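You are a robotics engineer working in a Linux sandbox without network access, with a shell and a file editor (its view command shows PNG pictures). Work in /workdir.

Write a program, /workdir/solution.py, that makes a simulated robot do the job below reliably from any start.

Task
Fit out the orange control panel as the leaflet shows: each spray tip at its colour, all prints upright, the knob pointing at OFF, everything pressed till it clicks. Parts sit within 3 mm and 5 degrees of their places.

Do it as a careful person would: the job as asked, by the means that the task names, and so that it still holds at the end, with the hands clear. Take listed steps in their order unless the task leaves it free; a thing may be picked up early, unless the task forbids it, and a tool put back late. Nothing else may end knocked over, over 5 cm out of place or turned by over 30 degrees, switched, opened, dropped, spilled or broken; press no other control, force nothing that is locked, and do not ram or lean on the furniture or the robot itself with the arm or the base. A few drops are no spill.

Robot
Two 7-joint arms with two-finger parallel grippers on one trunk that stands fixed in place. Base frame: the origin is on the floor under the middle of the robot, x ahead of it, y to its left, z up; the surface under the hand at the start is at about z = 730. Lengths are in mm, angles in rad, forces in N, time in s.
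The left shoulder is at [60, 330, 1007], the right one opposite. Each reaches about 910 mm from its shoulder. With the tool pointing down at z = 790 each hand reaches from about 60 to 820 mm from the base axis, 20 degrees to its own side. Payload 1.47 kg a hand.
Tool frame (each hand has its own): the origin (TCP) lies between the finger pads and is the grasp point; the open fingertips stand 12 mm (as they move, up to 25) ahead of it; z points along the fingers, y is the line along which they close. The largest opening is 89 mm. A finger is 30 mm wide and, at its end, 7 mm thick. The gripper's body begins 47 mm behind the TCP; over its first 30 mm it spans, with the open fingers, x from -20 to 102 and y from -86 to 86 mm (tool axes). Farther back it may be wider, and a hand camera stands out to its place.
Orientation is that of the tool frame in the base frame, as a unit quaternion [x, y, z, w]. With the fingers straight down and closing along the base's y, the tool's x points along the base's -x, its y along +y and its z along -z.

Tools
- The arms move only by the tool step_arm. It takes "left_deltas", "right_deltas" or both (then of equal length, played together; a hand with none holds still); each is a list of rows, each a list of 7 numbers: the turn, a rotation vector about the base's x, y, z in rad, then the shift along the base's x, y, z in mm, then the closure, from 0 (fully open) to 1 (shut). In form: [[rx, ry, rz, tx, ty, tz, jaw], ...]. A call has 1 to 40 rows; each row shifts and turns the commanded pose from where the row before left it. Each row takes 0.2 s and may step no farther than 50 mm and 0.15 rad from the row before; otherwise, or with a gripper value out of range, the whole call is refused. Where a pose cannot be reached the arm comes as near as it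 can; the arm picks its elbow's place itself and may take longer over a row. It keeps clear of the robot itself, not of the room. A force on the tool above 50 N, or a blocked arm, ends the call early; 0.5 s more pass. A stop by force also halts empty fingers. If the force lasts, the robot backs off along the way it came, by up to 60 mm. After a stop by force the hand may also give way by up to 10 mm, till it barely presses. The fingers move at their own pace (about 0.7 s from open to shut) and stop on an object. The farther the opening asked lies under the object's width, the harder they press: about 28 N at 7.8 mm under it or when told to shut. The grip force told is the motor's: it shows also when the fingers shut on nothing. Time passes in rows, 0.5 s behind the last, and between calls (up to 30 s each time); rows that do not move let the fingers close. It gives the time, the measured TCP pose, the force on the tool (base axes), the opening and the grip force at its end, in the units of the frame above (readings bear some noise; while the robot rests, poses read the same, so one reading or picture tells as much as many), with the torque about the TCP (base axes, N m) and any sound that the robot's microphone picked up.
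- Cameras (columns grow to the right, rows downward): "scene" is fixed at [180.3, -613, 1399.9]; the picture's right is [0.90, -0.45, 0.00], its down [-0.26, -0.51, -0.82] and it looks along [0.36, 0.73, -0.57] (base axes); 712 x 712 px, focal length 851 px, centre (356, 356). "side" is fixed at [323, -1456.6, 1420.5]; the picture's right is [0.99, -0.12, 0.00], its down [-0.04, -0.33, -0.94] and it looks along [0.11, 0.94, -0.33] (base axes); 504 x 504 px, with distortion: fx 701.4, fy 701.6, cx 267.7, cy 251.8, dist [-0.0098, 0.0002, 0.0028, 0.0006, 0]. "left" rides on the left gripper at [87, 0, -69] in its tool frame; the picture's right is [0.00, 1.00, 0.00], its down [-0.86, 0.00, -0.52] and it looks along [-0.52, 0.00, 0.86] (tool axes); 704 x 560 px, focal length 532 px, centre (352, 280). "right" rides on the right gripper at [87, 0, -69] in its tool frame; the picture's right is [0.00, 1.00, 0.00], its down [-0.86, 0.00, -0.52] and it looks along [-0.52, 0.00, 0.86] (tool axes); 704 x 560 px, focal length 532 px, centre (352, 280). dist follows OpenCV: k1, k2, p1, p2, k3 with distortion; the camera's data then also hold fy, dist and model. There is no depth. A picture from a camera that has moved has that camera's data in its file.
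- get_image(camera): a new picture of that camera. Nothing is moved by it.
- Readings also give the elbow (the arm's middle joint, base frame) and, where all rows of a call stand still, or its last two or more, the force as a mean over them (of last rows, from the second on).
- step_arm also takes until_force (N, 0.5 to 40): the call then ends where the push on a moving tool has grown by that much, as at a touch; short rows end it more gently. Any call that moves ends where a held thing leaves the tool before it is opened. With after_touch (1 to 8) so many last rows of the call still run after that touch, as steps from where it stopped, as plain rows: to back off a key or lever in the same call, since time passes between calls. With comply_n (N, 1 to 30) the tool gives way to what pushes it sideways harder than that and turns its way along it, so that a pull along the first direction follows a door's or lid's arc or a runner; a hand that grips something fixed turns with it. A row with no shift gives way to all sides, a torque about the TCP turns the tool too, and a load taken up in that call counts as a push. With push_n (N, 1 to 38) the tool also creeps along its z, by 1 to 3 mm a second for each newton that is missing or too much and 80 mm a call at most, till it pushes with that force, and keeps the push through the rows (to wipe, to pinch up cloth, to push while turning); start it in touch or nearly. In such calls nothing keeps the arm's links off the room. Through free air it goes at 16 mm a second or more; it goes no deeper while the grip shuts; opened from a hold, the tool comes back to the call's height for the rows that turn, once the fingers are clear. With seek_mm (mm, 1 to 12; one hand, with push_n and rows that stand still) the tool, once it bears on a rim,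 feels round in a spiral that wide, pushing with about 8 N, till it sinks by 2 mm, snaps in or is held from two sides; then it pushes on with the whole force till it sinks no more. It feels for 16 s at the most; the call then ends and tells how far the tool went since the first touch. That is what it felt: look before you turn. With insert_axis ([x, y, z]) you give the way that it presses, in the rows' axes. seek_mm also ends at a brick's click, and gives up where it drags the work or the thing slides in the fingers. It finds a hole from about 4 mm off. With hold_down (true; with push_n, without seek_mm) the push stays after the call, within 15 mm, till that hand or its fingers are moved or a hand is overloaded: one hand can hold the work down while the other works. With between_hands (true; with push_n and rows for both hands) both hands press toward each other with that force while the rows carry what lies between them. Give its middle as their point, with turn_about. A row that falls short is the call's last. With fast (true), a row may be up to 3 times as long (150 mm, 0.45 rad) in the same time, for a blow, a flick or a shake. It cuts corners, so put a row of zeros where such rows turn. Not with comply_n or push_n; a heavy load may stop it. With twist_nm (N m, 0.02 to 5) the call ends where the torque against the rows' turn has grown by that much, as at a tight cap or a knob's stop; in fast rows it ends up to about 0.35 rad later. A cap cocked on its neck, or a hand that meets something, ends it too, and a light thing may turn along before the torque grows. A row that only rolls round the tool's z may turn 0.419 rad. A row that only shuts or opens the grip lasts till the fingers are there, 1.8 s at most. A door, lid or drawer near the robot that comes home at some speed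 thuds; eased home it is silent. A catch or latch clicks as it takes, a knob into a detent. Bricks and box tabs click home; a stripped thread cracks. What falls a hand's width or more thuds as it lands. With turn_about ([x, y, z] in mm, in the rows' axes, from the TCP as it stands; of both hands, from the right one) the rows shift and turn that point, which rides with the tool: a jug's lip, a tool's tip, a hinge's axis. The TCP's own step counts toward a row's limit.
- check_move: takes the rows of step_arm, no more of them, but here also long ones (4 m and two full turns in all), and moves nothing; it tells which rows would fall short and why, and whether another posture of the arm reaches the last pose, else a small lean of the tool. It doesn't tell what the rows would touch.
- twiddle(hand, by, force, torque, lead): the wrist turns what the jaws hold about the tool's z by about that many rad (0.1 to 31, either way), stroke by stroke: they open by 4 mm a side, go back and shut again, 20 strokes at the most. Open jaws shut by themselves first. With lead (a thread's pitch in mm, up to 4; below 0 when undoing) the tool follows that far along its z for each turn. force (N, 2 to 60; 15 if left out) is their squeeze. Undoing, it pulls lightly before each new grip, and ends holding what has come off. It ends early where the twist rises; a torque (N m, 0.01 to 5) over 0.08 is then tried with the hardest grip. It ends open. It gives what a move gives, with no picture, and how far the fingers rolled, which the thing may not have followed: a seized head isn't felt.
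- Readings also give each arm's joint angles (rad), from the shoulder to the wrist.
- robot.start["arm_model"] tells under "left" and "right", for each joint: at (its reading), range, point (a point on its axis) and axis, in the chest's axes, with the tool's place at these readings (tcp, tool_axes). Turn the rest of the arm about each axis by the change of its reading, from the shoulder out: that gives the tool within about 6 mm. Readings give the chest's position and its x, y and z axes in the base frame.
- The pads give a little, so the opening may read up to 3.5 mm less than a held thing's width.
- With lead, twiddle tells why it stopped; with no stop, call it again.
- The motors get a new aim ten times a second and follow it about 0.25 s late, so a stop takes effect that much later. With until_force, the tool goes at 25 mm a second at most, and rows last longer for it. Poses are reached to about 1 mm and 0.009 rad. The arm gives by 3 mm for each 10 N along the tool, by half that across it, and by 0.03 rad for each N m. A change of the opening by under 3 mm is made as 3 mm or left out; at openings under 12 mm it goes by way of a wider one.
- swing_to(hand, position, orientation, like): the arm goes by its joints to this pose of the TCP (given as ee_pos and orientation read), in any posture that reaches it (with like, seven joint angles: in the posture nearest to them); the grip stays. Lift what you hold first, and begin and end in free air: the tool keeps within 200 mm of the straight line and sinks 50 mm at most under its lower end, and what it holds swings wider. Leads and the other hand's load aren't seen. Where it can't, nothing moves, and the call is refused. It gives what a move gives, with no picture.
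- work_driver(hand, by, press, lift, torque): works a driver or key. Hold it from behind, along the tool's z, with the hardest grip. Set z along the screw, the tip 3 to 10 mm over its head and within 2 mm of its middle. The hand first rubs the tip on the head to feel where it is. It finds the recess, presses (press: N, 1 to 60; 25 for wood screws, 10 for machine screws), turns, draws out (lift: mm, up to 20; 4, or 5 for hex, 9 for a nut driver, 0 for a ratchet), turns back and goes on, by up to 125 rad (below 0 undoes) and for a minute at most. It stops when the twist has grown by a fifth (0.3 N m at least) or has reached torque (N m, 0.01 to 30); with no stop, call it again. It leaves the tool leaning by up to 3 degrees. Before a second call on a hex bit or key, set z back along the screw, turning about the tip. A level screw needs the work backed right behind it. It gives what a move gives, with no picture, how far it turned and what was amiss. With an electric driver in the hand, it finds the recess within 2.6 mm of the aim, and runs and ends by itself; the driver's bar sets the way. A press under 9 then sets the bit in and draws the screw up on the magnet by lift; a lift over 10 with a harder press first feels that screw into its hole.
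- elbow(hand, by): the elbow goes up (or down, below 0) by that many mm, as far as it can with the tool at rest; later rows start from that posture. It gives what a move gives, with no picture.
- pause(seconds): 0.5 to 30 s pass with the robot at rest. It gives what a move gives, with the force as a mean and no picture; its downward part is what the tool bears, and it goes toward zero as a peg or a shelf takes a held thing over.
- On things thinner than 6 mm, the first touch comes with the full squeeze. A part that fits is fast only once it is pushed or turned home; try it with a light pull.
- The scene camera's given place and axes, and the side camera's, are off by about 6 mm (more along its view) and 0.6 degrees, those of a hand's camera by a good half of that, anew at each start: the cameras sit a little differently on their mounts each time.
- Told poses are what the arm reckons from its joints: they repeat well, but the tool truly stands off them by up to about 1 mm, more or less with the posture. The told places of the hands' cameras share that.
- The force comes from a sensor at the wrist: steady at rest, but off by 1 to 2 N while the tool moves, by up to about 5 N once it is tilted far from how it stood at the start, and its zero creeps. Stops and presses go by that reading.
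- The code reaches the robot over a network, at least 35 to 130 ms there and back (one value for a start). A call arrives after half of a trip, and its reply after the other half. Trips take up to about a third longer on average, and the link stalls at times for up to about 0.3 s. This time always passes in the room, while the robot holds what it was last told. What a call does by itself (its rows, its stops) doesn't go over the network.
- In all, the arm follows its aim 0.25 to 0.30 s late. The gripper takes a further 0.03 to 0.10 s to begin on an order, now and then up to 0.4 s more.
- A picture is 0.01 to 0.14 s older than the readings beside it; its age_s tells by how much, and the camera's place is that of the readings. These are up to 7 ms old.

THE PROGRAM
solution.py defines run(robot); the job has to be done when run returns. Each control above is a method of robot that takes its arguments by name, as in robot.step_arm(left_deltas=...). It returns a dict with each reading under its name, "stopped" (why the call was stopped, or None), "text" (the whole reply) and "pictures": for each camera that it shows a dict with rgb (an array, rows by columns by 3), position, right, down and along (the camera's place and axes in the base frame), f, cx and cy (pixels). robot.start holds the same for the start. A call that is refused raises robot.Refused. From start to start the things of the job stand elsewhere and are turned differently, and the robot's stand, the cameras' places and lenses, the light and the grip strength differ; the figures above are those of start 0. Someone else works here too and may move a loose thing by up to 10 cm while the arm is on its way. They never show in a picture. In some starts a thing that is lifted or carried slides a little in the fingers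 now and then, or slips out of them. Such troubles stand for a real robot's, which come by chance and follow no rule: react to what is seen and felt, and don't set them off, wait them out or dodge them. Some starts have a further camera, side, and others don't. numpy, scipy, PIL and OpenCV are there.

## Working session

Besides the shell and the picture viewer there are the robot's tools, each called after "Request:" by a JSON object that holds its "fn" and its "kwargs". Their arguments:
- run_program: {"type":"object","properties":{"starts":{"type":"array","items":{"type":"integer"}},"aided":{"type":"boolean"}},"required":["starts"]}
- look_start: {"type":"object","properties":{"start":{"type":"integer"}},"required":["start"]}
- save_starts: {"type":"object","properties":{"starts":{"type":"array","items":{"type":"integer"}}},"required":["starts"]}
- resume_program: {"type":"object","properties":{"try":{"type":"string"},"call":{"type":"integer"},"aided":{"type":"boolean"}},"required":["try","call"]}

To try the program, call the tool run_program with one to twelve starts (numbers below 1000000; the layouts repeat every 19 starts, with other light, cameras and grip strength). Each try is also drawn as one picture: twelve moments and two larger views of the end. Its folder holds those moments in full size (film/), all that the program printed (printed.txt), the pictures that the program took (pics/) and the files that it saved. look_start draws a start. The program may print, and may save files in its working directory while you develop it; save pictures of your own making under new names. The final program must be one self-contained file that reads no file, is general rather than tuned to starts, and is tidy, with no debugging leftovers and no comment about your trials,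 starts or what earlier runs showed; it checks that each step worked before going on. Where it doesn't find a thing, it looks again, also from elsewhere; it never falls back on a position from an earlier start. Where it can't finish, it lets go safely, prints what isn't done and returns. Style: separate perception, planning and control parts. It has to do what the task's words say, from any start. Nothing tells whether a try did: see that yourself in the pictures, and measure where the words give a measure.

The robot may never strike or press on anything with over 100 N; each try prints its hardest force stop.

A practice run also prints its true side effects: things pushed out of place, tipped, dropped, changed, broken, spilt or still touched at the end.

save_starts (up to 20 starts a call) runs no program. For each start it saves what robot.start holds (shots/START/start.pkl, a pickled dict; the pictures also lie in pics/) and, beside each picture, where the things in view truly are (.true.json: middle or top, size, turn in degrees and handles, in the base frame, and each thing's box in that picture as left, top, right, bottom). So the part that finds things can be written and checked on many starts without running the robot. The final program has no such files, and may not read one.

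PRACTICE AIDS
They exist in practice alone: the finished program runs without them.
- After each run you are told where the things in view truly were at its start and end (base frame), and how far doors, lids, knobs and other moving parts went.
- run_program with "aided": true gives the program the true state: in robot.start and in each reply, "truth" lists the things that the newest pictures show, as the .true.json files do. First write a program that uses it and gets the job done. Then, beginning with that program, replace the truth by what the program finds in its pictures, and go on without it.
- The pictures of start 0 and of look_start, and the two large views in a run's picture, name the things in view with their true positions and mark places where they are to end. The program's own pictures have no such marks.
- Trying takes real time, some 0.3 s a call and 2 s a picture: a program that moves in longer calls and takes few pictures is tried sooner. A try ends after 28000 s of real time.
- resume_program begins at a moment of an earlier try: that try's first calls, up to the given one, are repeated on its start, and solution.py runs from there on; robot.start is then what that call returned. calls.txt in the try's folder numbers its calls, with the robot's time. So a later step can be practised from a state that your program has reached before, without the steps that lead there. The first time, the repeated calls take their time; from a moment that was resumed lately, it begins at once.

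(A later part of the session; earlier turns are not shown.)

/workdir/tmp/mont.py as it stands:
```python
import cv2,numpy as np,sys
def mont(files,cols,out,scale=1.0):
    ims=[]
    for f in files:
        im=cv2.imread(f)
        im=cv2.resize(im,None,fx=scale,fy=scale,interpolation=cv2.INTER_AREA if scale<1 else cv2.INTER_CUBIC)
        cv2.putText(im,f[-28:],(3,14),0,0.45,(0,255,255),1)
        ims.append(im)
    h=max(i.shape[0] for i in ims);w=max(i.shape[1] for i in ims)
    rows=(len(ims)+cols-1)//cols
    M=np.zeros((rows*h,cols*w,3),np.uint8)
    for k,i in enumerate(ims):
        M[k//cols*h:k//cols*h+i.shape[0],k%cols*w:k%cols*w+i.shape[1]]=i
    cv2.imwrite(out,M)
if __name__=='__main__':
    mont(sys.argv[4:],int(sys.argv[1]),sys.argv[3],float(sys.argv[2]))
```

View /workdir/tmp/m1.jpg

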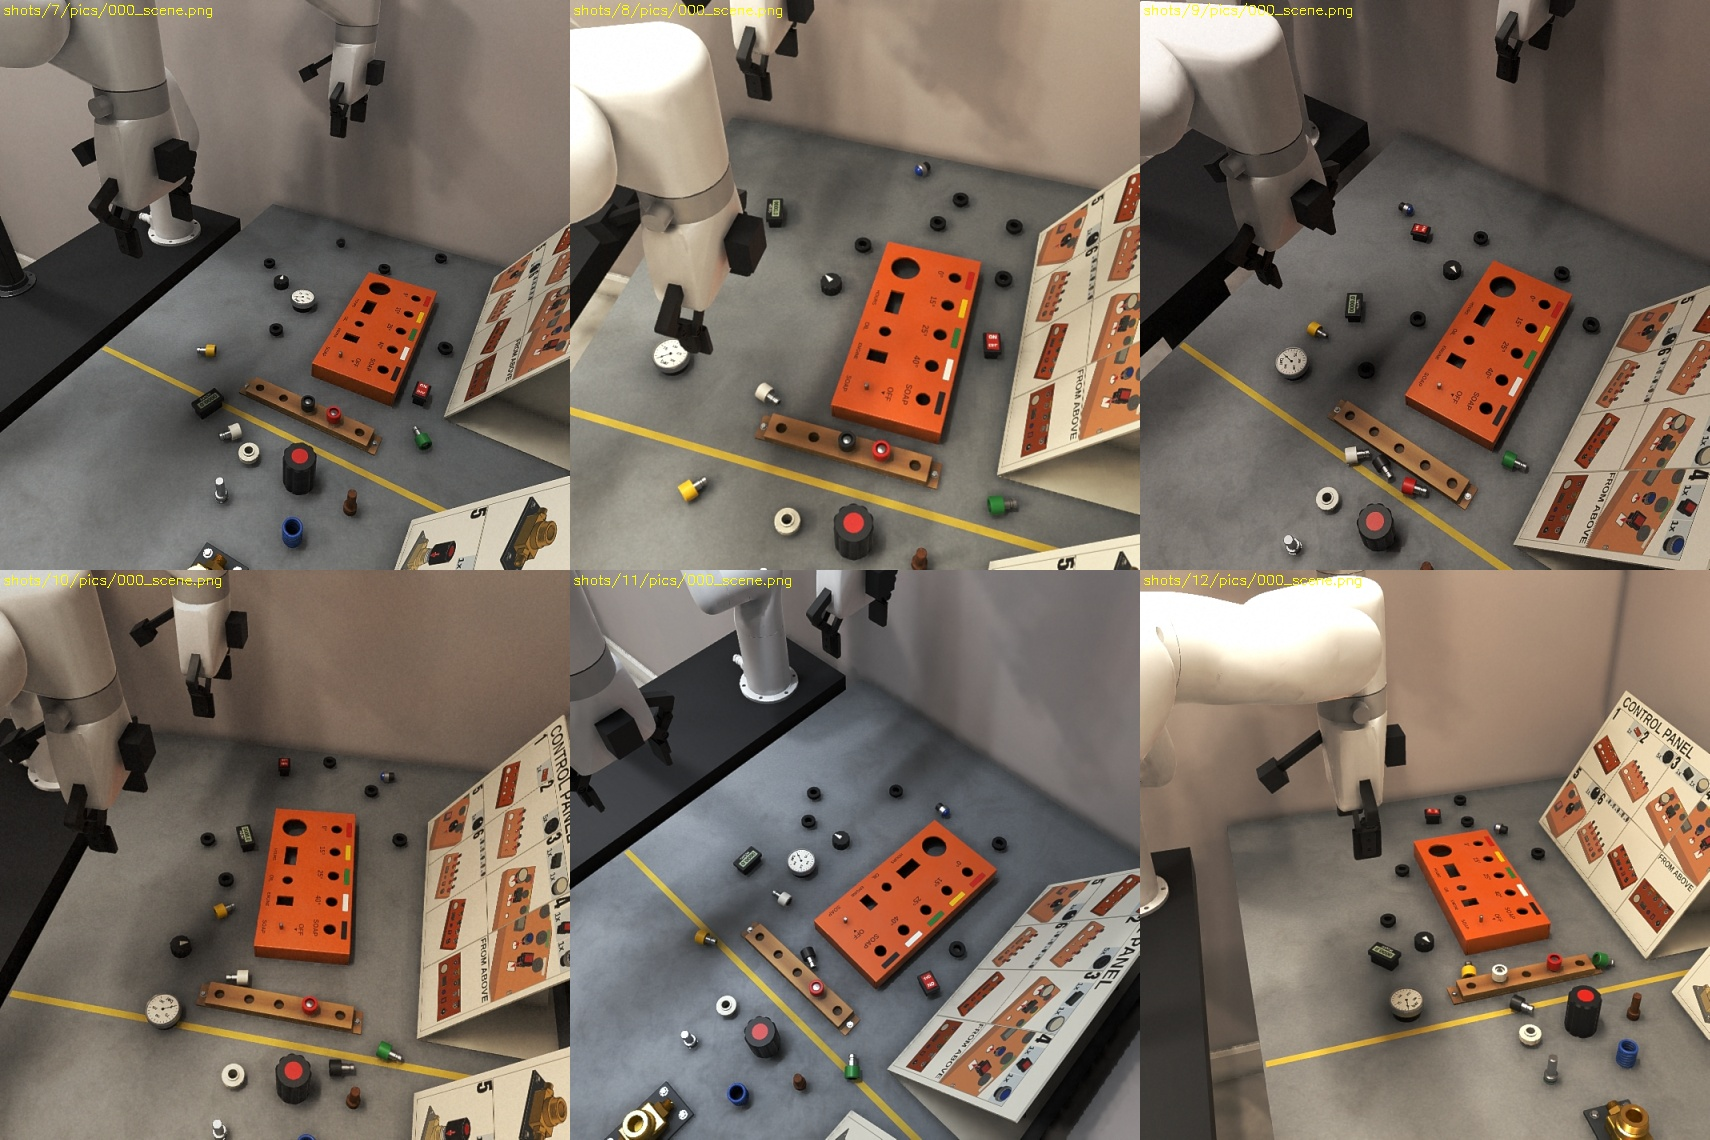

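View /workdir/tmp/m2.jpg

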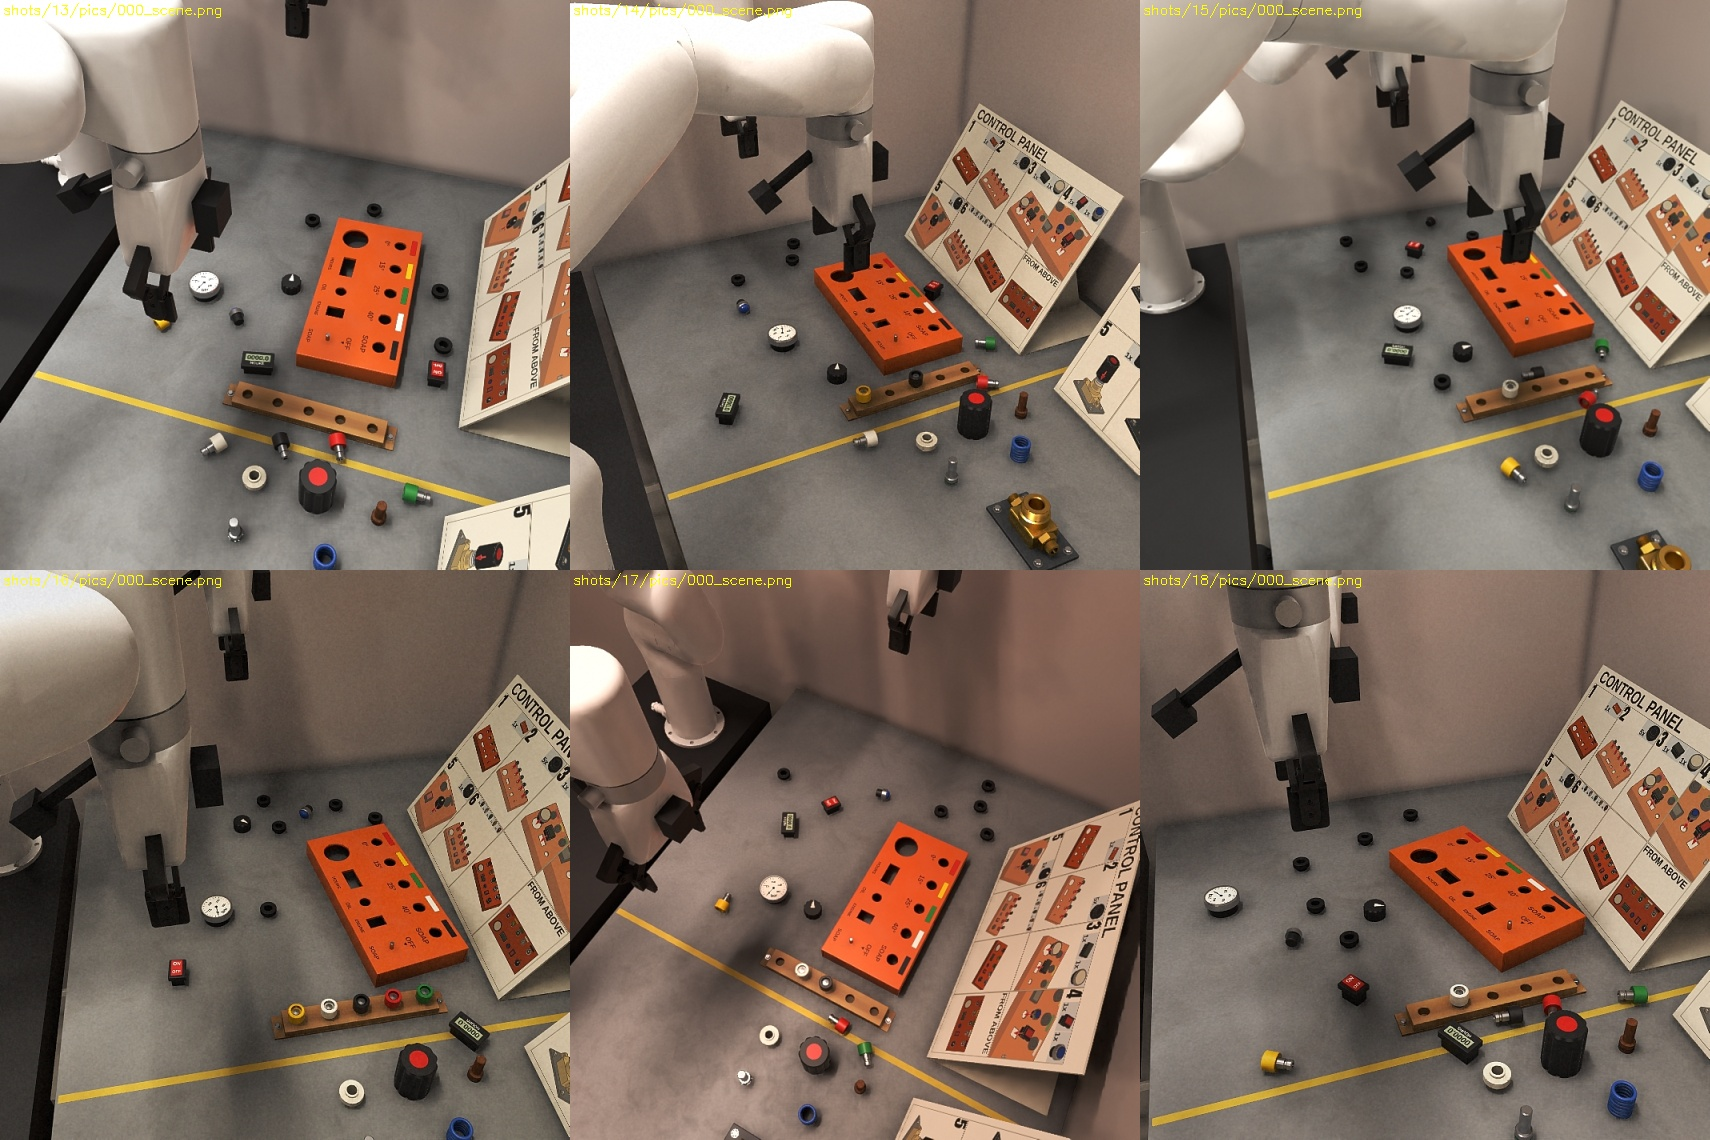

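```bash
cd /workdir; mkdir -p dev; cat > dev/base.py <<'E'
import numpy as np, cv2, pickle, time
from scipy.spatial.transform import Rotation as Rot
def unit(v):
    v=np.asarray(v,float); return v/np.linalg.norm(v)
DOWN=np.diag([-1.,1,-1])
def Rz(a): return Rot.from_rotvec([0,0,a]).as_matrix()
def Ry(a): return Rot.from_rotvec([0,a,0]).as_matrix()
def Rx(a): return Rot.from_rotvec([a,0,0]).as_matrix()
CAMP=np.array([87.,0,-69]); CAMA=unit([-0.518,0,0.8554])
class H:
    def __init__(s,robot,name):
        s.r=robot; s.n=name; s.jaw=0.0
        s.take(robot.start,True)
    def take(s,rep,sync=False):
        s.rep=rep
        s.mp=np.array(rep[s.n+'_ee_pos'],float); s.mR=Rot.from_quat(rep[s.n+'_orientation']).as_matrix()
        if sync or rep.get('stopped'): s.p=s.mp.copy(); s.R=s.mR.copy()
        s.f=np.array(rep[s.n+'_wrist_force']); s.op=rep[s.n+'_opening']
    def rows(s,p,R=None,jaw=None,v=45,w=0.14):
        R=s.R if R is None else R
        if jaw is not None: s.jaw=jaw
        d=np.array(p,float)-s.p; rv=Rot.from_matrix(R@s.R.T).as_rotvec()
        n=max(1,int(np.ceil(max(np.linalg.norm(d)/v,np.linalg.norm(rv)/w))))
        return [[*map(float,rv/n),*map(float,d/n),float(s.jaw)]]*n,np.array(p,float),R
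    def go(s,p,R=None,jaw=None,v=45,w=0.14,**k):
        rows,p,R=s.rows(p,R,jaw,v,w)
        s.p=p;s.R=R
        for i in range(0,len(rows),40):
            rep=s.r.step_arm(**{s.n+'_deltas':rows[i:i+40]},**k)
            s.take(rep)
            if rep['stopped']: break
        return rep
    def look(s,target,dist,R):
        return s.go(np.array(target,float)-R@CAMA*dist-R@CAMP,R)
    def pic(s):
        return s.r.get_image(camera=s.n)
E
cat dev/base.py > solution.py; cat >> solution.py <<'E'
def run(robot):
    R=H(robot,'right'); L=H(robot,'left')
    print(robot.start.get('truth'))
    rep=R.look([860,130,880],400,Ry(-0.6)@DOWN); print(rep['text']); print(rep.keys(), rep['pictures'].keys())
    rep=R.pic(); print(rep['text'],rep.keys())
    for y in (230,130,30):
        for z,x in ((930,880),(810,810)):
            rep=R.look([x,y,z],210,Ry(-0.55)@DOWN); print(rep['stopped'],R.mp-R.p); R.pic()
    R.go([500,0,990],DOWN)
    rep=R.look([620,115,760],330,Ry(0.545)@DOWN); print(rep['text']); R.pic()
    for t in ([620,190,760],[620,40,760]):
        rep=R.look(t,230,Ry(0.545)@DOWN); print(rep['stopped'],R.mp-R.p); R.pic()
    for t in ([474,122,743],[472,13,742],[398,-16,737],[430,-126,741],[600,-85,745]):
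        rep=R.look(t,200,DOWN); print(rep['stopped'],R.mp-R.p); R.pic()
    R.go([450,-200,990],DOWN)
    for t in ([486,201,739],[493,299,744],[538,411,741]):
        rep=L.look(t,180,DOWN); print(rep['stopped'],L.mp-L.p); L.pic()
E
```

```text
(no output)
```

Request:
{"fn": "run_program", "kwargs": {"starts": [0], "aided": true}}

```text
start 0: the program ran to its end; ended at 35 s after 38 calls; force stops 0; side effects: none; picture: runs/002_start0/film.png
truly, at the start (base frame, mm): control panel middle [620.0, 115.0, 753.0], turned -90.0 degrees; grommet middle [398.0, -16.0, 737.0], turned 142.0 degrees; red spray tip middle [629.0, -85.0, 750.0], turned -90.0 degrees; grommet middle [402.0, 286.0, 737.0], turned -139.0 degrees; yellow spray tip middle [430.0, -126.0, 741.0], turned 36.0 degrees; grommet middle [723.0, 89.0, 737.0], turned -174.0 degrees; green spray tip middle [726.0, -155.0, 741.0], turned -180.0 degrees; grommet middle [402.0, 151.0, 737.0], turned 76.0 degrees; white spray tip middle [528.0, -122.0, 741.0], turned -113.0 degrees; grommet middle [329.0, 312.0, 737.0], turned 113.0 degrees; black spray tip middle [567.0, -153.0, 741.0], turned 63.0 degrees; pressure gauge middle [474.0, 122.0, 743.0], turned 89.0 degrees; hour meter middle [472.0, 13.0, 742.0], turned 162.0 degrees; blue indicator middle [538.0, 411.0, 741.0], turned 89.0 degrees; rocker unit middle [493.0, 299.0, 744.0], turned 122.0 degrees; soap knob middle [486.0, 201.0, 739.0], turned -45.0 degrees
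truly, at the end (base frame, mm): control panel middle [620.0, 115.0, 753.0], turned -90.0 degrees; grommet middle [398.0, -16.0, 737.0], turned 142.0 degrees; red spray tip middle [629.0, -85.0, 750.0], turned -90.0 degrees; grommet middle [402.0, 286.0, 737.0], turned -139.0 degrees; yellow spray tip middle [430.0, -126.0, 741.0], turned 36.0 degrees; grommet middle [723.0, 89.0, 737.0], turned -174.0 degrees; green spray tip middle [726.0, -155.0, 741.0], turned -180.0 degrees; grommet middle [402.0, 151.0, 737.0], turned 76.0 degrees; white spray tip middle [528.0, -122.0, 741.0], turned -113.0 degrees; grommet middle [329.0, 312.0, 737.0], turned 113.0 degrees; black spray tip middle [567.0, -153.0, 741.0], turned 63.0 degrees; pressure gauge middle [474.0, 122.0, 743.0], turned 89.0 degrees; hour meter middle [472.0, 13.0, 742.0], turned 162.0 degrees; blue indicator middle [538.0, 411.0, 741.0], turned 89.0 degrees; rocker unit middle [493.0, 299.0, 744.0], turned 122.0 degrees; soap knob middle [486.0, 201.0, 739.0], turned -45.0 degrees
ning: 88.8
right_gripper_force: 0.1
right_joint angles: [0.651, 0.545, 0.229, 1.285, -0.667, 0.99, -2.042]
right_elbow: [208.0, -201.9, 1231.2]
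right joints allow a turn about the tool's z of: [5.76, -1.047]
chest position: [0.1, -0.0, 1007.0]
chest axes: [[1.0, 0.0, 0.0], [0.0, 1.0, 0.0], [0.0, 0.0, 1.0]]
dict_keys(['stopped', 'text', 'time', 'left_ee_pos', 'left_orientation', 'left_wrist_force', 'left_torque', 'left_opening', 'left_gripper_force', 'left_joint angles', 'left_elbow', 'right_ee_pos', 'right_orientation', 'right_wrist_force', 'right_torque', 'right_opening', 'right_gripper_force', 'right_joint angles', 'right_elbow', "right joints allow a turn about the tool's z of", 'chest position', 'chest axes', 'truth', 'pictures']) dict_keys([])
taken dict_keys(['stopped', 'text', 'taken', 'truth', 'pictures'])
None [-129.20813127  -65.3          15.66752623]
None [-128.60813127  -65.2          16.86752623]
None [-130.20813127  -63.2          16.06752623]
None [-129.70813127  -64.7          16.46752623]
None [-129.90813127  -64.2          16.16752623]
None [-129.40813127  -64.4          15.46752623]
time: 17.3
left_ee_pos: [479.6, 385.8, 991.9]
left_orientation: [0.0, 1.0, 0.0, -0.001]
left_wrist_force: [-0.2, 0.0, -0.1]
left_torque: [0.01, -0.04, 0.01]
left_opening: 88.8
left_gripper_force: 0.0
left_joint angles: [-1.077, -0.271, 0.866, 2.145, 0.22, 1.183, 2.827]
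left_elbow: [74.1, 270.9, 1298.1]
right_ee_pos: [513.5, 38.5, 1001.9]
right_orientation: [-0.001, 0.975, 0.001, -0.224]
right_wrist_force: [-0.5, -0.6, -0.5]
right_torque: [0.08, -0.02, -0.03]
right_opening: 88.8
right_gripper_force: 0.0
right_joint angles: [0.541, 0.953, 0.089, 0.506, 0.206, 2.053, -2.477]
right_elbow: [288.0, -187.0, 1134.0]
right hand out of reach, approached as far as the arm can: row 5 (row 5: the arm is stretched; short by 20.0 mm and 0.052 rad)
right joints allow a turn about the tool's z of: [5.585, -0.524]
chest position: [0.1, -0.0, 1007.0]
chest axes: [[1.0, 0.0, 0.0], [0.0, 1.0, 0.0], [0.0, 0.0, 1.0]]
None [-147.33997069 -115.3          65.30618556]
None [-147.83997069 -115.           64.70618556]
None [-146.80171765 -116.4          65.12283644]
None [-147.00171765 -115.8          65.32283644]
None [-146.80171765 -115.3          65.12283644]
None [-147.10171765 -115.4          64.72283644]
None [-147.40171765 -115.2          65.62283644]
None [ 0.03845412  0.5        -0.36944721]
None [-0.16154588  0.3         0.23055279]
None [ 0.13845412 -1.8        -0.16944721]
```

```bash
cd /workdir; ls runs/002_start0 runs/002_start0/pics runs/002_start0/film; cat runs/002_start0/calls.txt | head -8; head -c 3500 runs/002_start0/printed.txt | tail -c 1500; python3 tmp/mont.py 3 0.85 tmp/m1.jpg $(ls runs/002_start0/pics/*right.png | sed -n 2,7p)
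```

```text
runs/002_start0:
calls.txt
film
film.png
pics
printed.txt
solution.py

runs/002_start0/film:
00_0s.png
01_6s.png
02_6s.png
03_11s.png
04_17s.png
05_17s.png
06_23s.png
07_23s.png
08_30s.png
09_35s.png
10_35s.png
11_35s.png

runs/002_start0/pics:
000_left.json
000_left.png
000_right.json
000_right.png
000_scene.json
000_scene.png
000_side.json
000_side.png
002_right.json
002_right.png
004_right.json
004_right.png
007_right.json
007_right.png
009_right.json
009_right.png
011_right.json
011_right.png
014_right.json
014_right.png
016_right.json
016_right.png
020_right.json
020_right.png
022_right.json
022_right.png
024_right.json
024_right.png
026_right.json
026_right.png
029_right.json
029_right.png
031_right.json
031_right.png
033_right.json
033_right.png
035_right.json
035_right.png
039_left.json
039_left.png
041_left.json
041_left.png
044_left.json
044_left.png
1 2.4 s step_arm
2 2.5 s get_image
3 4.1 s step_arm
4 4.2 s get_image
5 5.8 s step_arm
6 5.8 s get_image
7 8.0 s step_arm
8 8.1 s get_image
ocker unit', 'centre': [493.0, 299.0, 744.0], 'size': [24.0, 32.0, 28.0], 'yaw': 122.0, 'tilt': 0, 'foot_top_z': [730.0, 758.0]}, {'name': 'soap knob', 'centre': [486.0, 201.0, 739.0], 'size': [32.0, 32.0, 18.0], 'yaw': -45.0, 'tilt': 0, 'foot_top_z': [730.0, 749.0]}]
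time: 2.4
left_ee_pos: [479.6, 385.6, 991.8]
left_orientation: [0.0, 1.0, 0.0, -0.001]
left_wrist_force: [0.0, 0.0, -0.2]
left_torque: [0.01, 0.0, 0.0]
left_opening: 88.8
left_gripper_force: 0.1
left_joint angles: [-1.077, -0.271, 0.866, 2.145, 0.22, 1.183, 2.827]
left_elbow: [74.1, 270.9, 1298.1]
right_ee_pos: [607.3, 129.3, 1037.3]
right_orientation: [-0.002, 0.956, -0.002, 0.294]
right_wrist_force: [1.2, 0.4, 0.3]
right_torque: [-0.06, 0.16, -0.03]
right_opening: 88.8
right_gripper_force: 0.1
right_joint angles: [0.651, 0.545, 0.229, 1.285, -0.667, 0.99, -2.042]
right_elbow: [208.0, -201.9, 1231.2]
right joints allow a turn about the tool's z of: [5.76, -1.047]
chest position: [0.1, -0.0, 1007.0]
chest axes: [[1.0, 0.0, 0.0], [0.0, 1.0, 0.0], [0.0, 0.0, 1.0]]
dict_keys(['stopped', 'text', 'time', 'left_ee_pos', 'left_orientation', 'left_wrist_force', 'left_torque', 'left_opening', 'left_gripper_force', 'left_joint angles', 'left_elbow', 'right_ee_pos', 'right_orientation', 'right_wrist_force', 'right_torque', 'right_opening', 'right_gripper_force', 'right_joint angles', 'right_elbow', "right joints allow a turn about the tool's z of", 'chest position', 'chest axes', 'truth', 'pictures']) dict_keys([])
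taken d
```

View /workdir/tmp/m1.jpg

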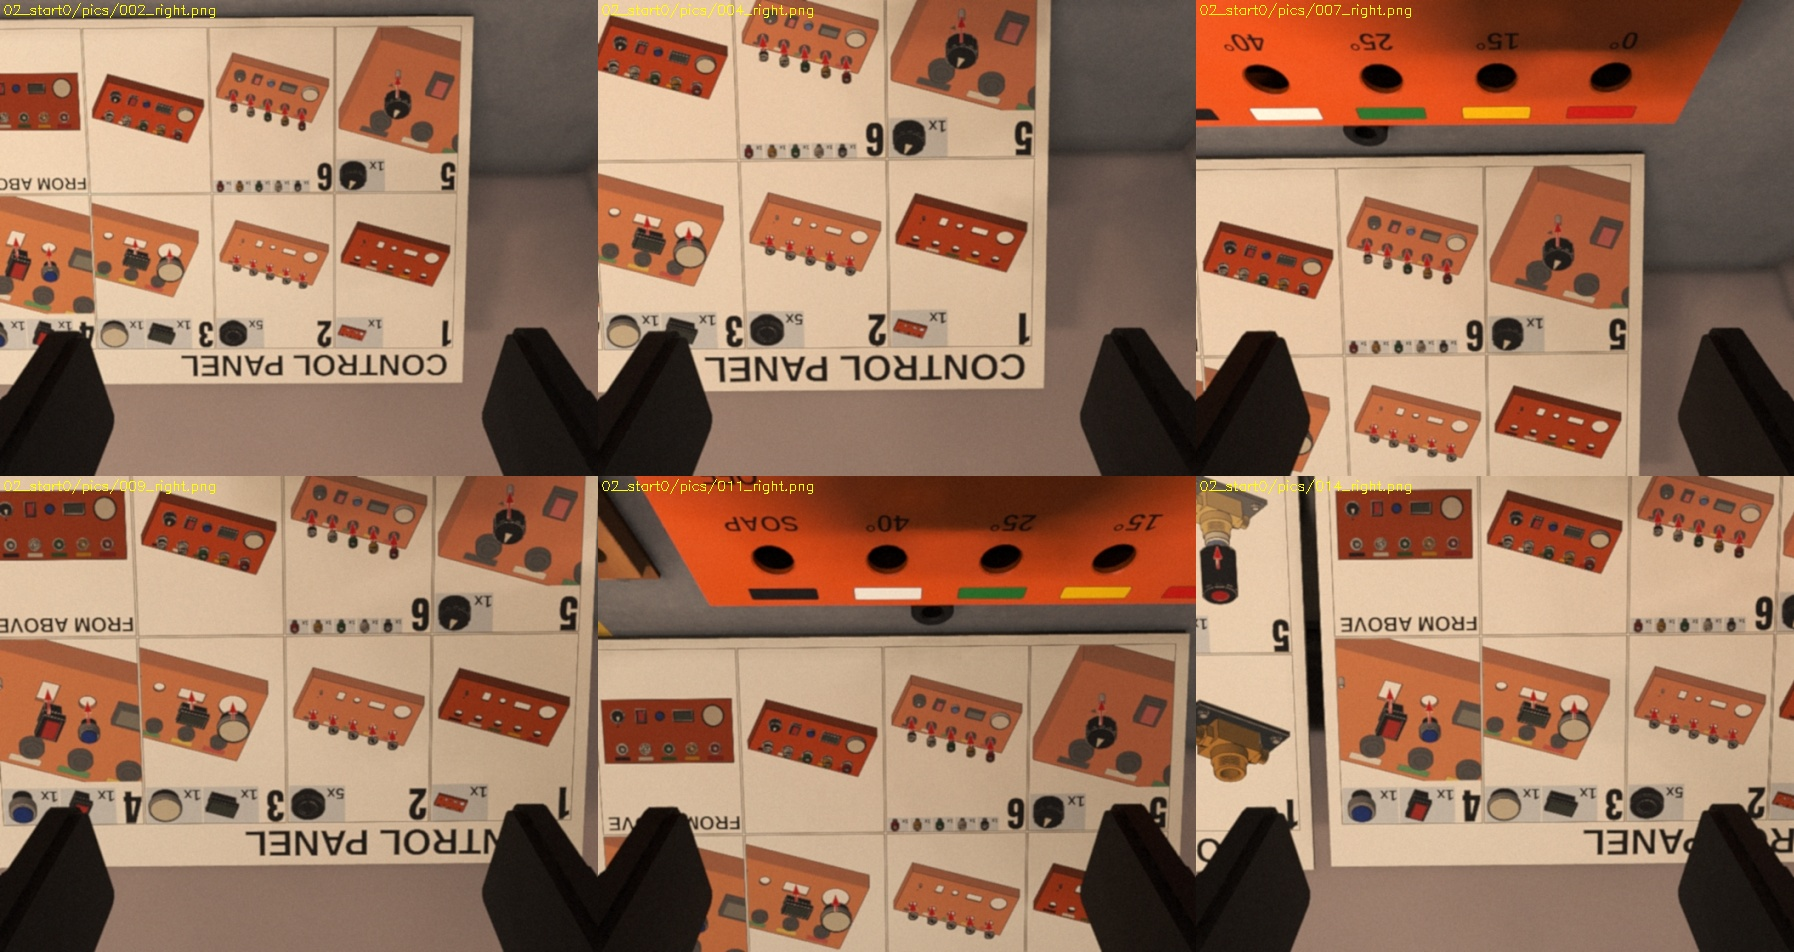

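View /workdir/runs/002_start0/film.png

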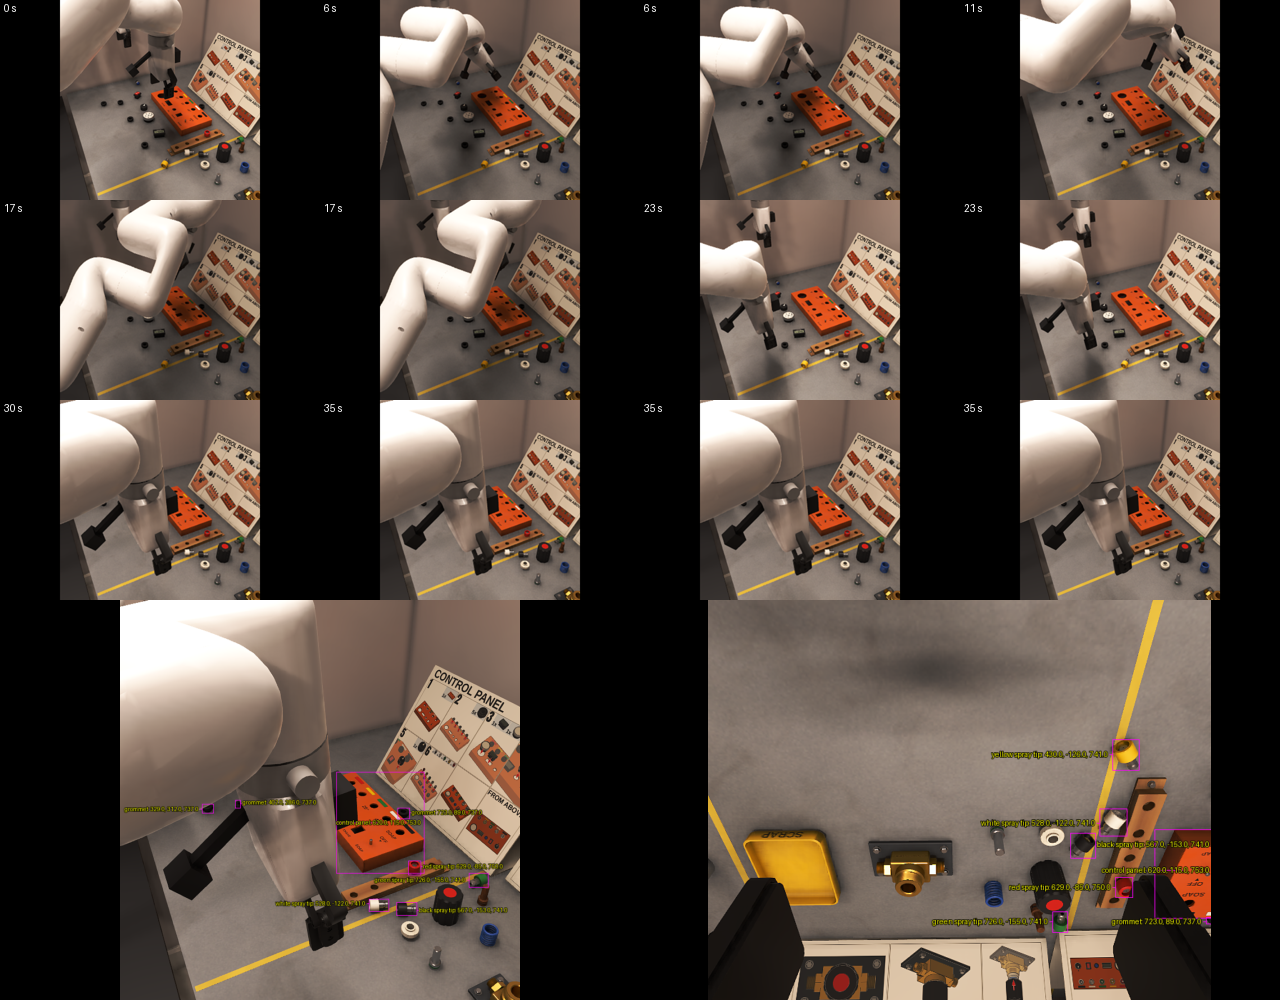

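```bash
cd /workdir; python3 - <<'E'
import cv2,numpy as np
a=cv2.imread('runs/002_start0/pics/009_right.png')[::-1,::-1]
b=cv2.imread('runs/002_start0/pics/014_right.png')[::-1,::-1]
A=cv2.resize(a[130:560,:],None,fx=2.4,fy=2.4,interpolation=cv2.INTER_CUBIC)
cv2.imwrite('tmp/m1.jpg',A)
E
python3 tmp/mont.py 3 0.85 tmp/m2.jpg runs/002_start0/pics/{020_right,022_right,026_right,039_left,041_left,044_left}.png
```

```text
(no output)
```

View /workdir/tmp/m1.jpg

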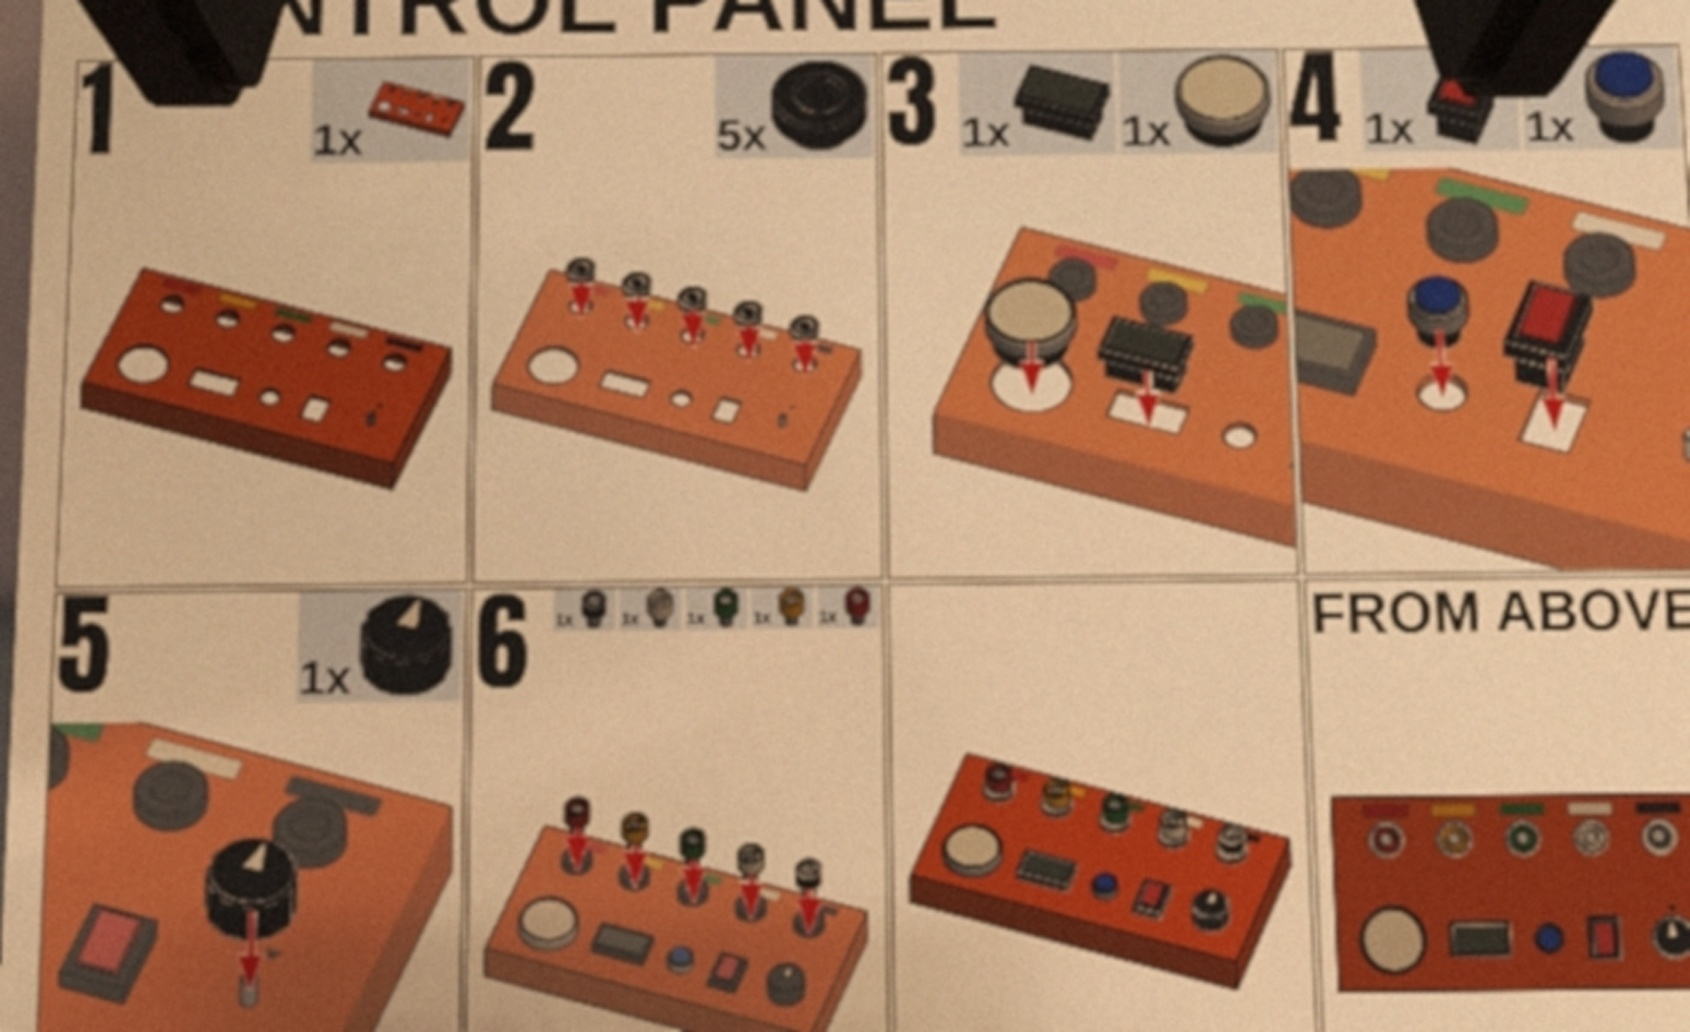

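View /workdir/tmp/m2.jpg

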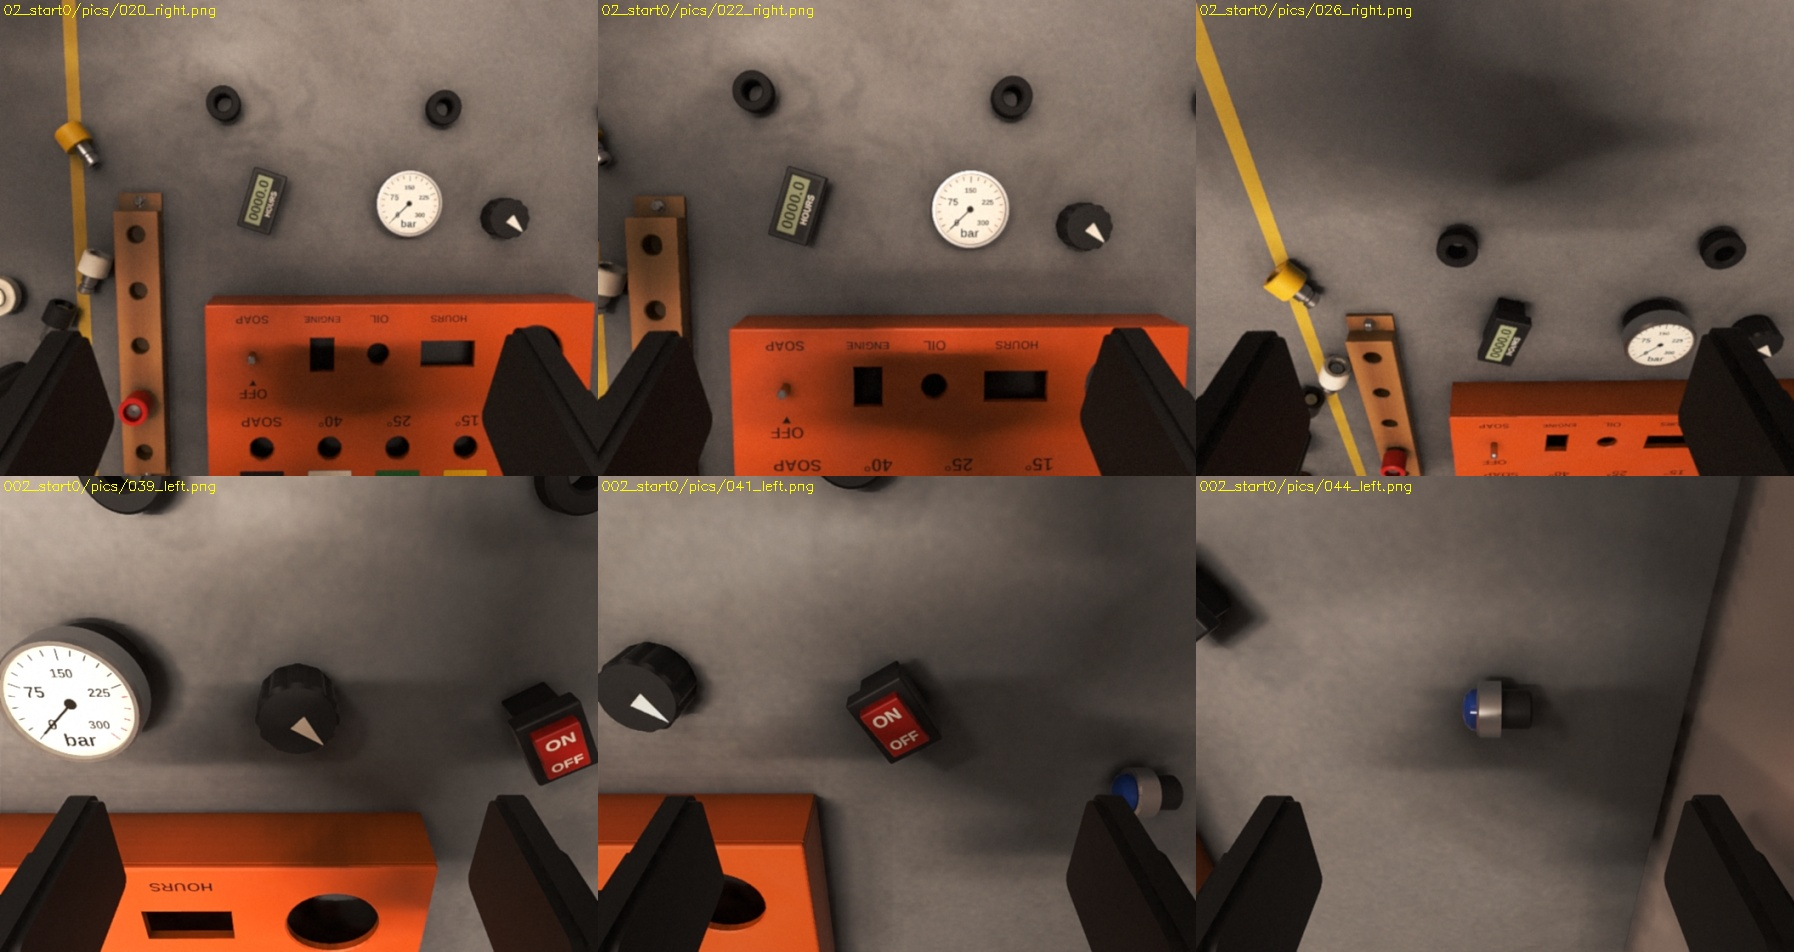

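```bash
cd /workdir; sed -i "s/if sync or rep.get('stopped'):/if sync or rep.get('stopped') or 'out of reach' in rep['text']:/" dev/base.py; cat dev/base.py > solution.py; cat >> solution.py <<'E'
def aim(along,up):
    # tool orientation whose camera looks along 'along', with picture-down = -up
    a=unit(along); r=unit(np.cross(-np.asarray(up,float),a)); d=np.cross(a,r)
    C=np.array([[0,1,0],[-0.8554,0,-0.518],[-0.518,0,0.8554]]).T
    return Rot.from_matrix(np.array([r,d,a]).T@C.T).as_matrix()
def run(robot):
    R=H(robot,'right'); L=H(robot,'left')
    log=[]
    def pic(h,cam=None):
        p=robot.get_image(camera=cam or h.n); log.append((h.n,R.mp,R.mR,R.op,L.mp,L.mR,L.op,p['pictures'])); return p
    def rest(h):
        rep=h.go(h.p,h.R); return rep
    rep=robot.check_move(right_deltas=[[0,0,0,400,100,-200,0],[0,0,2.0,-300,0,0,0],[0,0,2.5,0,0,0,0]]); print(rep)
    rep=robot.check_move(right_deltas=[[0,0,0,40,10,-20,0]]); print(rep)
    R.go([450,-60,960],DOWN); rest(R)
    # left camera sees right gripper from +y
    Rl=aim([0,-1,-0.25],[0,0,-1])
    rep=L.look([450,-60,1030],330,Rl); print(rep['text']); rest(L); pic(L)
    R.go(R.p,DOWN,jaw=0.75); rest(R);rest(R); print(R.op); pic(L); pic(R)
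    rep=L.look([450,-60,970],190,Rl); rest(L); pic(L)
    R.go([450,-60,960],Rz(-np.pi/2)@DOWN); rep=rest(R); print(rep['text'])
    for j in (0.75,1.0,0.6,0.3,0.0):
        R.go(R.p,R.R,jaw=j); rep=rest(R); print(j,R.op); pic(L); pic(R)
    rep=L.look([450,-60,1030],330,Rl); rest(L); pic(L)
    R.go([400,-300,990],DOWN)
    L.go([480,300,990],DOWN)
    for t,d,a in (([620,115,760],330,0.3),([620,200,760],230,0.3),([630,115,760],230,0.15),([600,40,760],230,0.0)):
        rep=L.look(t,d,Ry(a)@DOWN); print(rep['text'][-300:]); rest(L); pic(L)
    L.go([620,200,830],DOWN,jaw=1.0)
    rep=L.go([620,200,770],until_force=3); print(rep['text']); rep=rest(L); print(rep['text'])
    L.go([620,200,830]); L.go([400,220,830]); L.go([400,220,775])
    rep=L.go([400,220,740],until_force=3); print(rep['text']); rep=rest(L); print(rep['text'])
    L.go([400,350,990],jaw=0)
    R.go([563,-85,850],DOWN,jaw=1.0); R.go([563,-85,800])
    rep=R.go([563,-85,750],until_force=3); print(rep['text']); 
    R.go([563,-85,900],jaw=0)
    for t,d,a in (([590,-85,745],300,0.3),([600,-150,745],250,0.0),([430,-126,741],150,0.3)):
        rep=R.look(t,d,Ry(a)@DOWN); rest(R); pic(R)
    pickle.dump(log,open('log.pkl','wb'))
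E
```

```text
(no output)
```

Request:
{"fn": "run_program", "kwargs": {"starts": [0]}}

```text
start 0: the program ran to its end; ended at 73 s after 76 calls; force stops 0; side effects: none; picture: runs/003_start0/film.png
truly, at the start (base frame, mm): control panel middle [620.0, 115.0, 753.0], turned -90.0 degrees; grommet middle [398.0, -16.0, 737.0], turned 142.0 degrees; red spray tip middle [629.0, -85.0, 750.0], turned -90.0 degrees; grommet middle [402.0, 286.0, 737.0], turned -139.0 degrees; yellow spray tip middle [430.0, -126.0, 741.0], turned 36.0 degrees; grommet middle [723.0, 89.0, 737.0], turned -174.0 degrees; green spray tip middle [726.0, -155.0, 741.0], turned -180.0 degrees; grommet middle [402.0, 151.0, 737.0], turned 76.0 degrees; white spray tip middle [528.0, -122.0, 741.0], turned -113.0 degrees; grommet middle [329.0, 312.0, 737.0], turned 113.0 degrees; black spray tip middle [567.0, -153.0, 741.0], turned 63.0 degrees; pressure gauge middle [474.0, 122.0, 743.0], turned 89.0 degrees; hour meter middle [472.0, 13.0, 742.0], turned 162.0 degrees; blue indicator middle [538.0, 411.0, 741.0], turned 89.0 degrees; rocker unit middle [493.0, 299.0, 744.0], turned 122.0 degrees; soap knob middle [486.0, 201.0, 739.0], turned -45.0 degrees
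truly, at the end (base frame, mm): control panel middle [620.0, 115.0, 753.0], turned -90.0 degrees; grommet middle [398.0, -16.0, 737.0], turned 142.0 degrees; red spray tip middle [629.0, -85.0, 750.0], turned -90.0 degrees; grommet middle [402.0, 286.0, 737.0], turned -139.0 degrees; yellow spray tip middle [430.0, -126.0, 741.0], turned 36.0 degrees; grommet middle [723.0, 89.0, 737.0], turned -174.0 degrees; green spray tip middle [726.0, -155.0, 741.0], turned -180.0 degrees; grommet middle [402.0, 151.0, 737.0], turned 76.0 degrees; white spray tip middle [528.0, -122.0, 741.0], turned -113.0 degrees; grommet middle [329.0, 312.0, 737.0], turned 113.0 degrees; black spray tip middle [567.0, -153.0, 741.0], turned 63.0 degrees; pressure gauge middle [474.0, 122.0, 743.0], turned 89.0 degrees; hour meter middle [472.0, 13.0, 742.0], turned 162.0 degrees; blue indicator middle [538.0, 411.0, 741.0], turned 89.0 degrees; rocker unit middle [493.0, 299.0, 744.0], turned 122.0 degrees; soap knob middle [486.0, 201.0, 739.0], turned -45.0 degrees
int angles: [-1.248, -1.642, 1.576, 2.525, 1.618, 1.627, 2.512]
left_elbow: [17.1, 36.2, 986.0]
right_ee_pos: [399.3, -299.7, 989.7]
right_orientation: [0.0, 1.0, 0.001, 0.0]
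right_wrist_force: [0.0, 0.1, -0.1]
right_torque: [-0.01, 0.0, 0.01]
right_opening: 88.8
right_gripper_force: 0.0
right_joint angles: [0.311, -0.466, -0.194, 2.41, -0.091, 1.19, -2.969]
right_elbow: [-18.0, -365.9, 1291.9]
left joints allow a turn about the tool's z of: [5.585, -0.524]
chest position: [0.1, -0.0, 1007.0]
chest axes: [[1.0, 0.0, 0.0], [0.0, 1.0, 0.0], [0.0, 0.0, 1.0]]
stopped in row 1 (left hand): the force on the tool changed by as much as was asked; the commanded pose now lies on the row's line, as far along as the tool got
time: 55.1
left_ee_pos: [400.4, 220.4, 754.2]
left_orientation: [0.0, 1.0, 0.0, 0.0]
left_wrist_force: [-0.6, -0.1, 0.2]
left_mean force: [-0.45, -0.1, 0.29]
left_torque: [-0.01, -0.07, 0.01]
left_opening: 0.0
left_gripper_force: 19.6
left_joint angles: [-1.248, -1.642, 1.576, 2.525, 1.618, 1.625, 2.512]
left_elbow: [17.1, 36.2, 986.0]
right_ee_pos: [399.4, -299.7, 989.7]
right_orientation: [0.0, 1.0, 0.001, 0.0]
right_wrist_force: [0.0, 0.2, 0.0]
right_mean force: [-0.03, 0.13, -0.08]
right_torque: [-0.02, 0.0, 0.01]
right_opening: 88.8
right_gripper_force: 0.1
right_joint angles: [0.311, -0.466, -0.194, 2.41, -0.091, 1.19, -2.969]
right_elbow: [-18.0, -365.9, 1291.9]
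left joints allow a turn about the tool's z of: [5.585, -0.524]
chest position: [0.1, -0.0, 1007.0]
chest axes: [[1.0, 0.0, 0.0], [0.0, 1.0, 0.0], [0.0, 0.0, 1.0]]
time: 64.3
left_ee_pos: [399.8, 348.4, 989.5]
left_orientation: [0.0, 1.0, 0.001, 0.0]
left_wrist_force: [-0.2, -0.1, -0.2]
left_torque: [0.02, -0.03, 0.0]
left_opening: 88.8
left_gripper_force: 0.0
left_joint angles: [-1.663, -1.349, 0.953, 2.306, 0.972, 1.845, 2.157]
left_elbow: [128.0, 55.9, 1100.9]
right_ee_pos: [562.1, -85.5, 770.1]
right_orientation: [0.001, 1.0, 0.001, 0.0]
right_wrist_force: [-0.2, -0.2, 1.0]
right_torque: [-0.01, 0.02, 0.0]
right_opening: 0.0
right_gripper_force: 22.7
right_joint angles: [0.459, 0.564, -0.007, 1.869, 0.009, 0.707, -2.693]
right_elbow: [240.0, -241.2, 1227.1]
right joints allow a turn about the tool's z of: [6.283, -1.047]
chest position: [0.1, -0.0, 1007.0]
chest axes: [[1.0, 0.0, 0.0], [0.0, 1.0, 0.0], [0.0, 0.0, 1.0]]
stopped in row 2 (right hand): the force on the tool changed by as much as was asked; the commanded pose now lies on the row's line, as far along as the tool got
```

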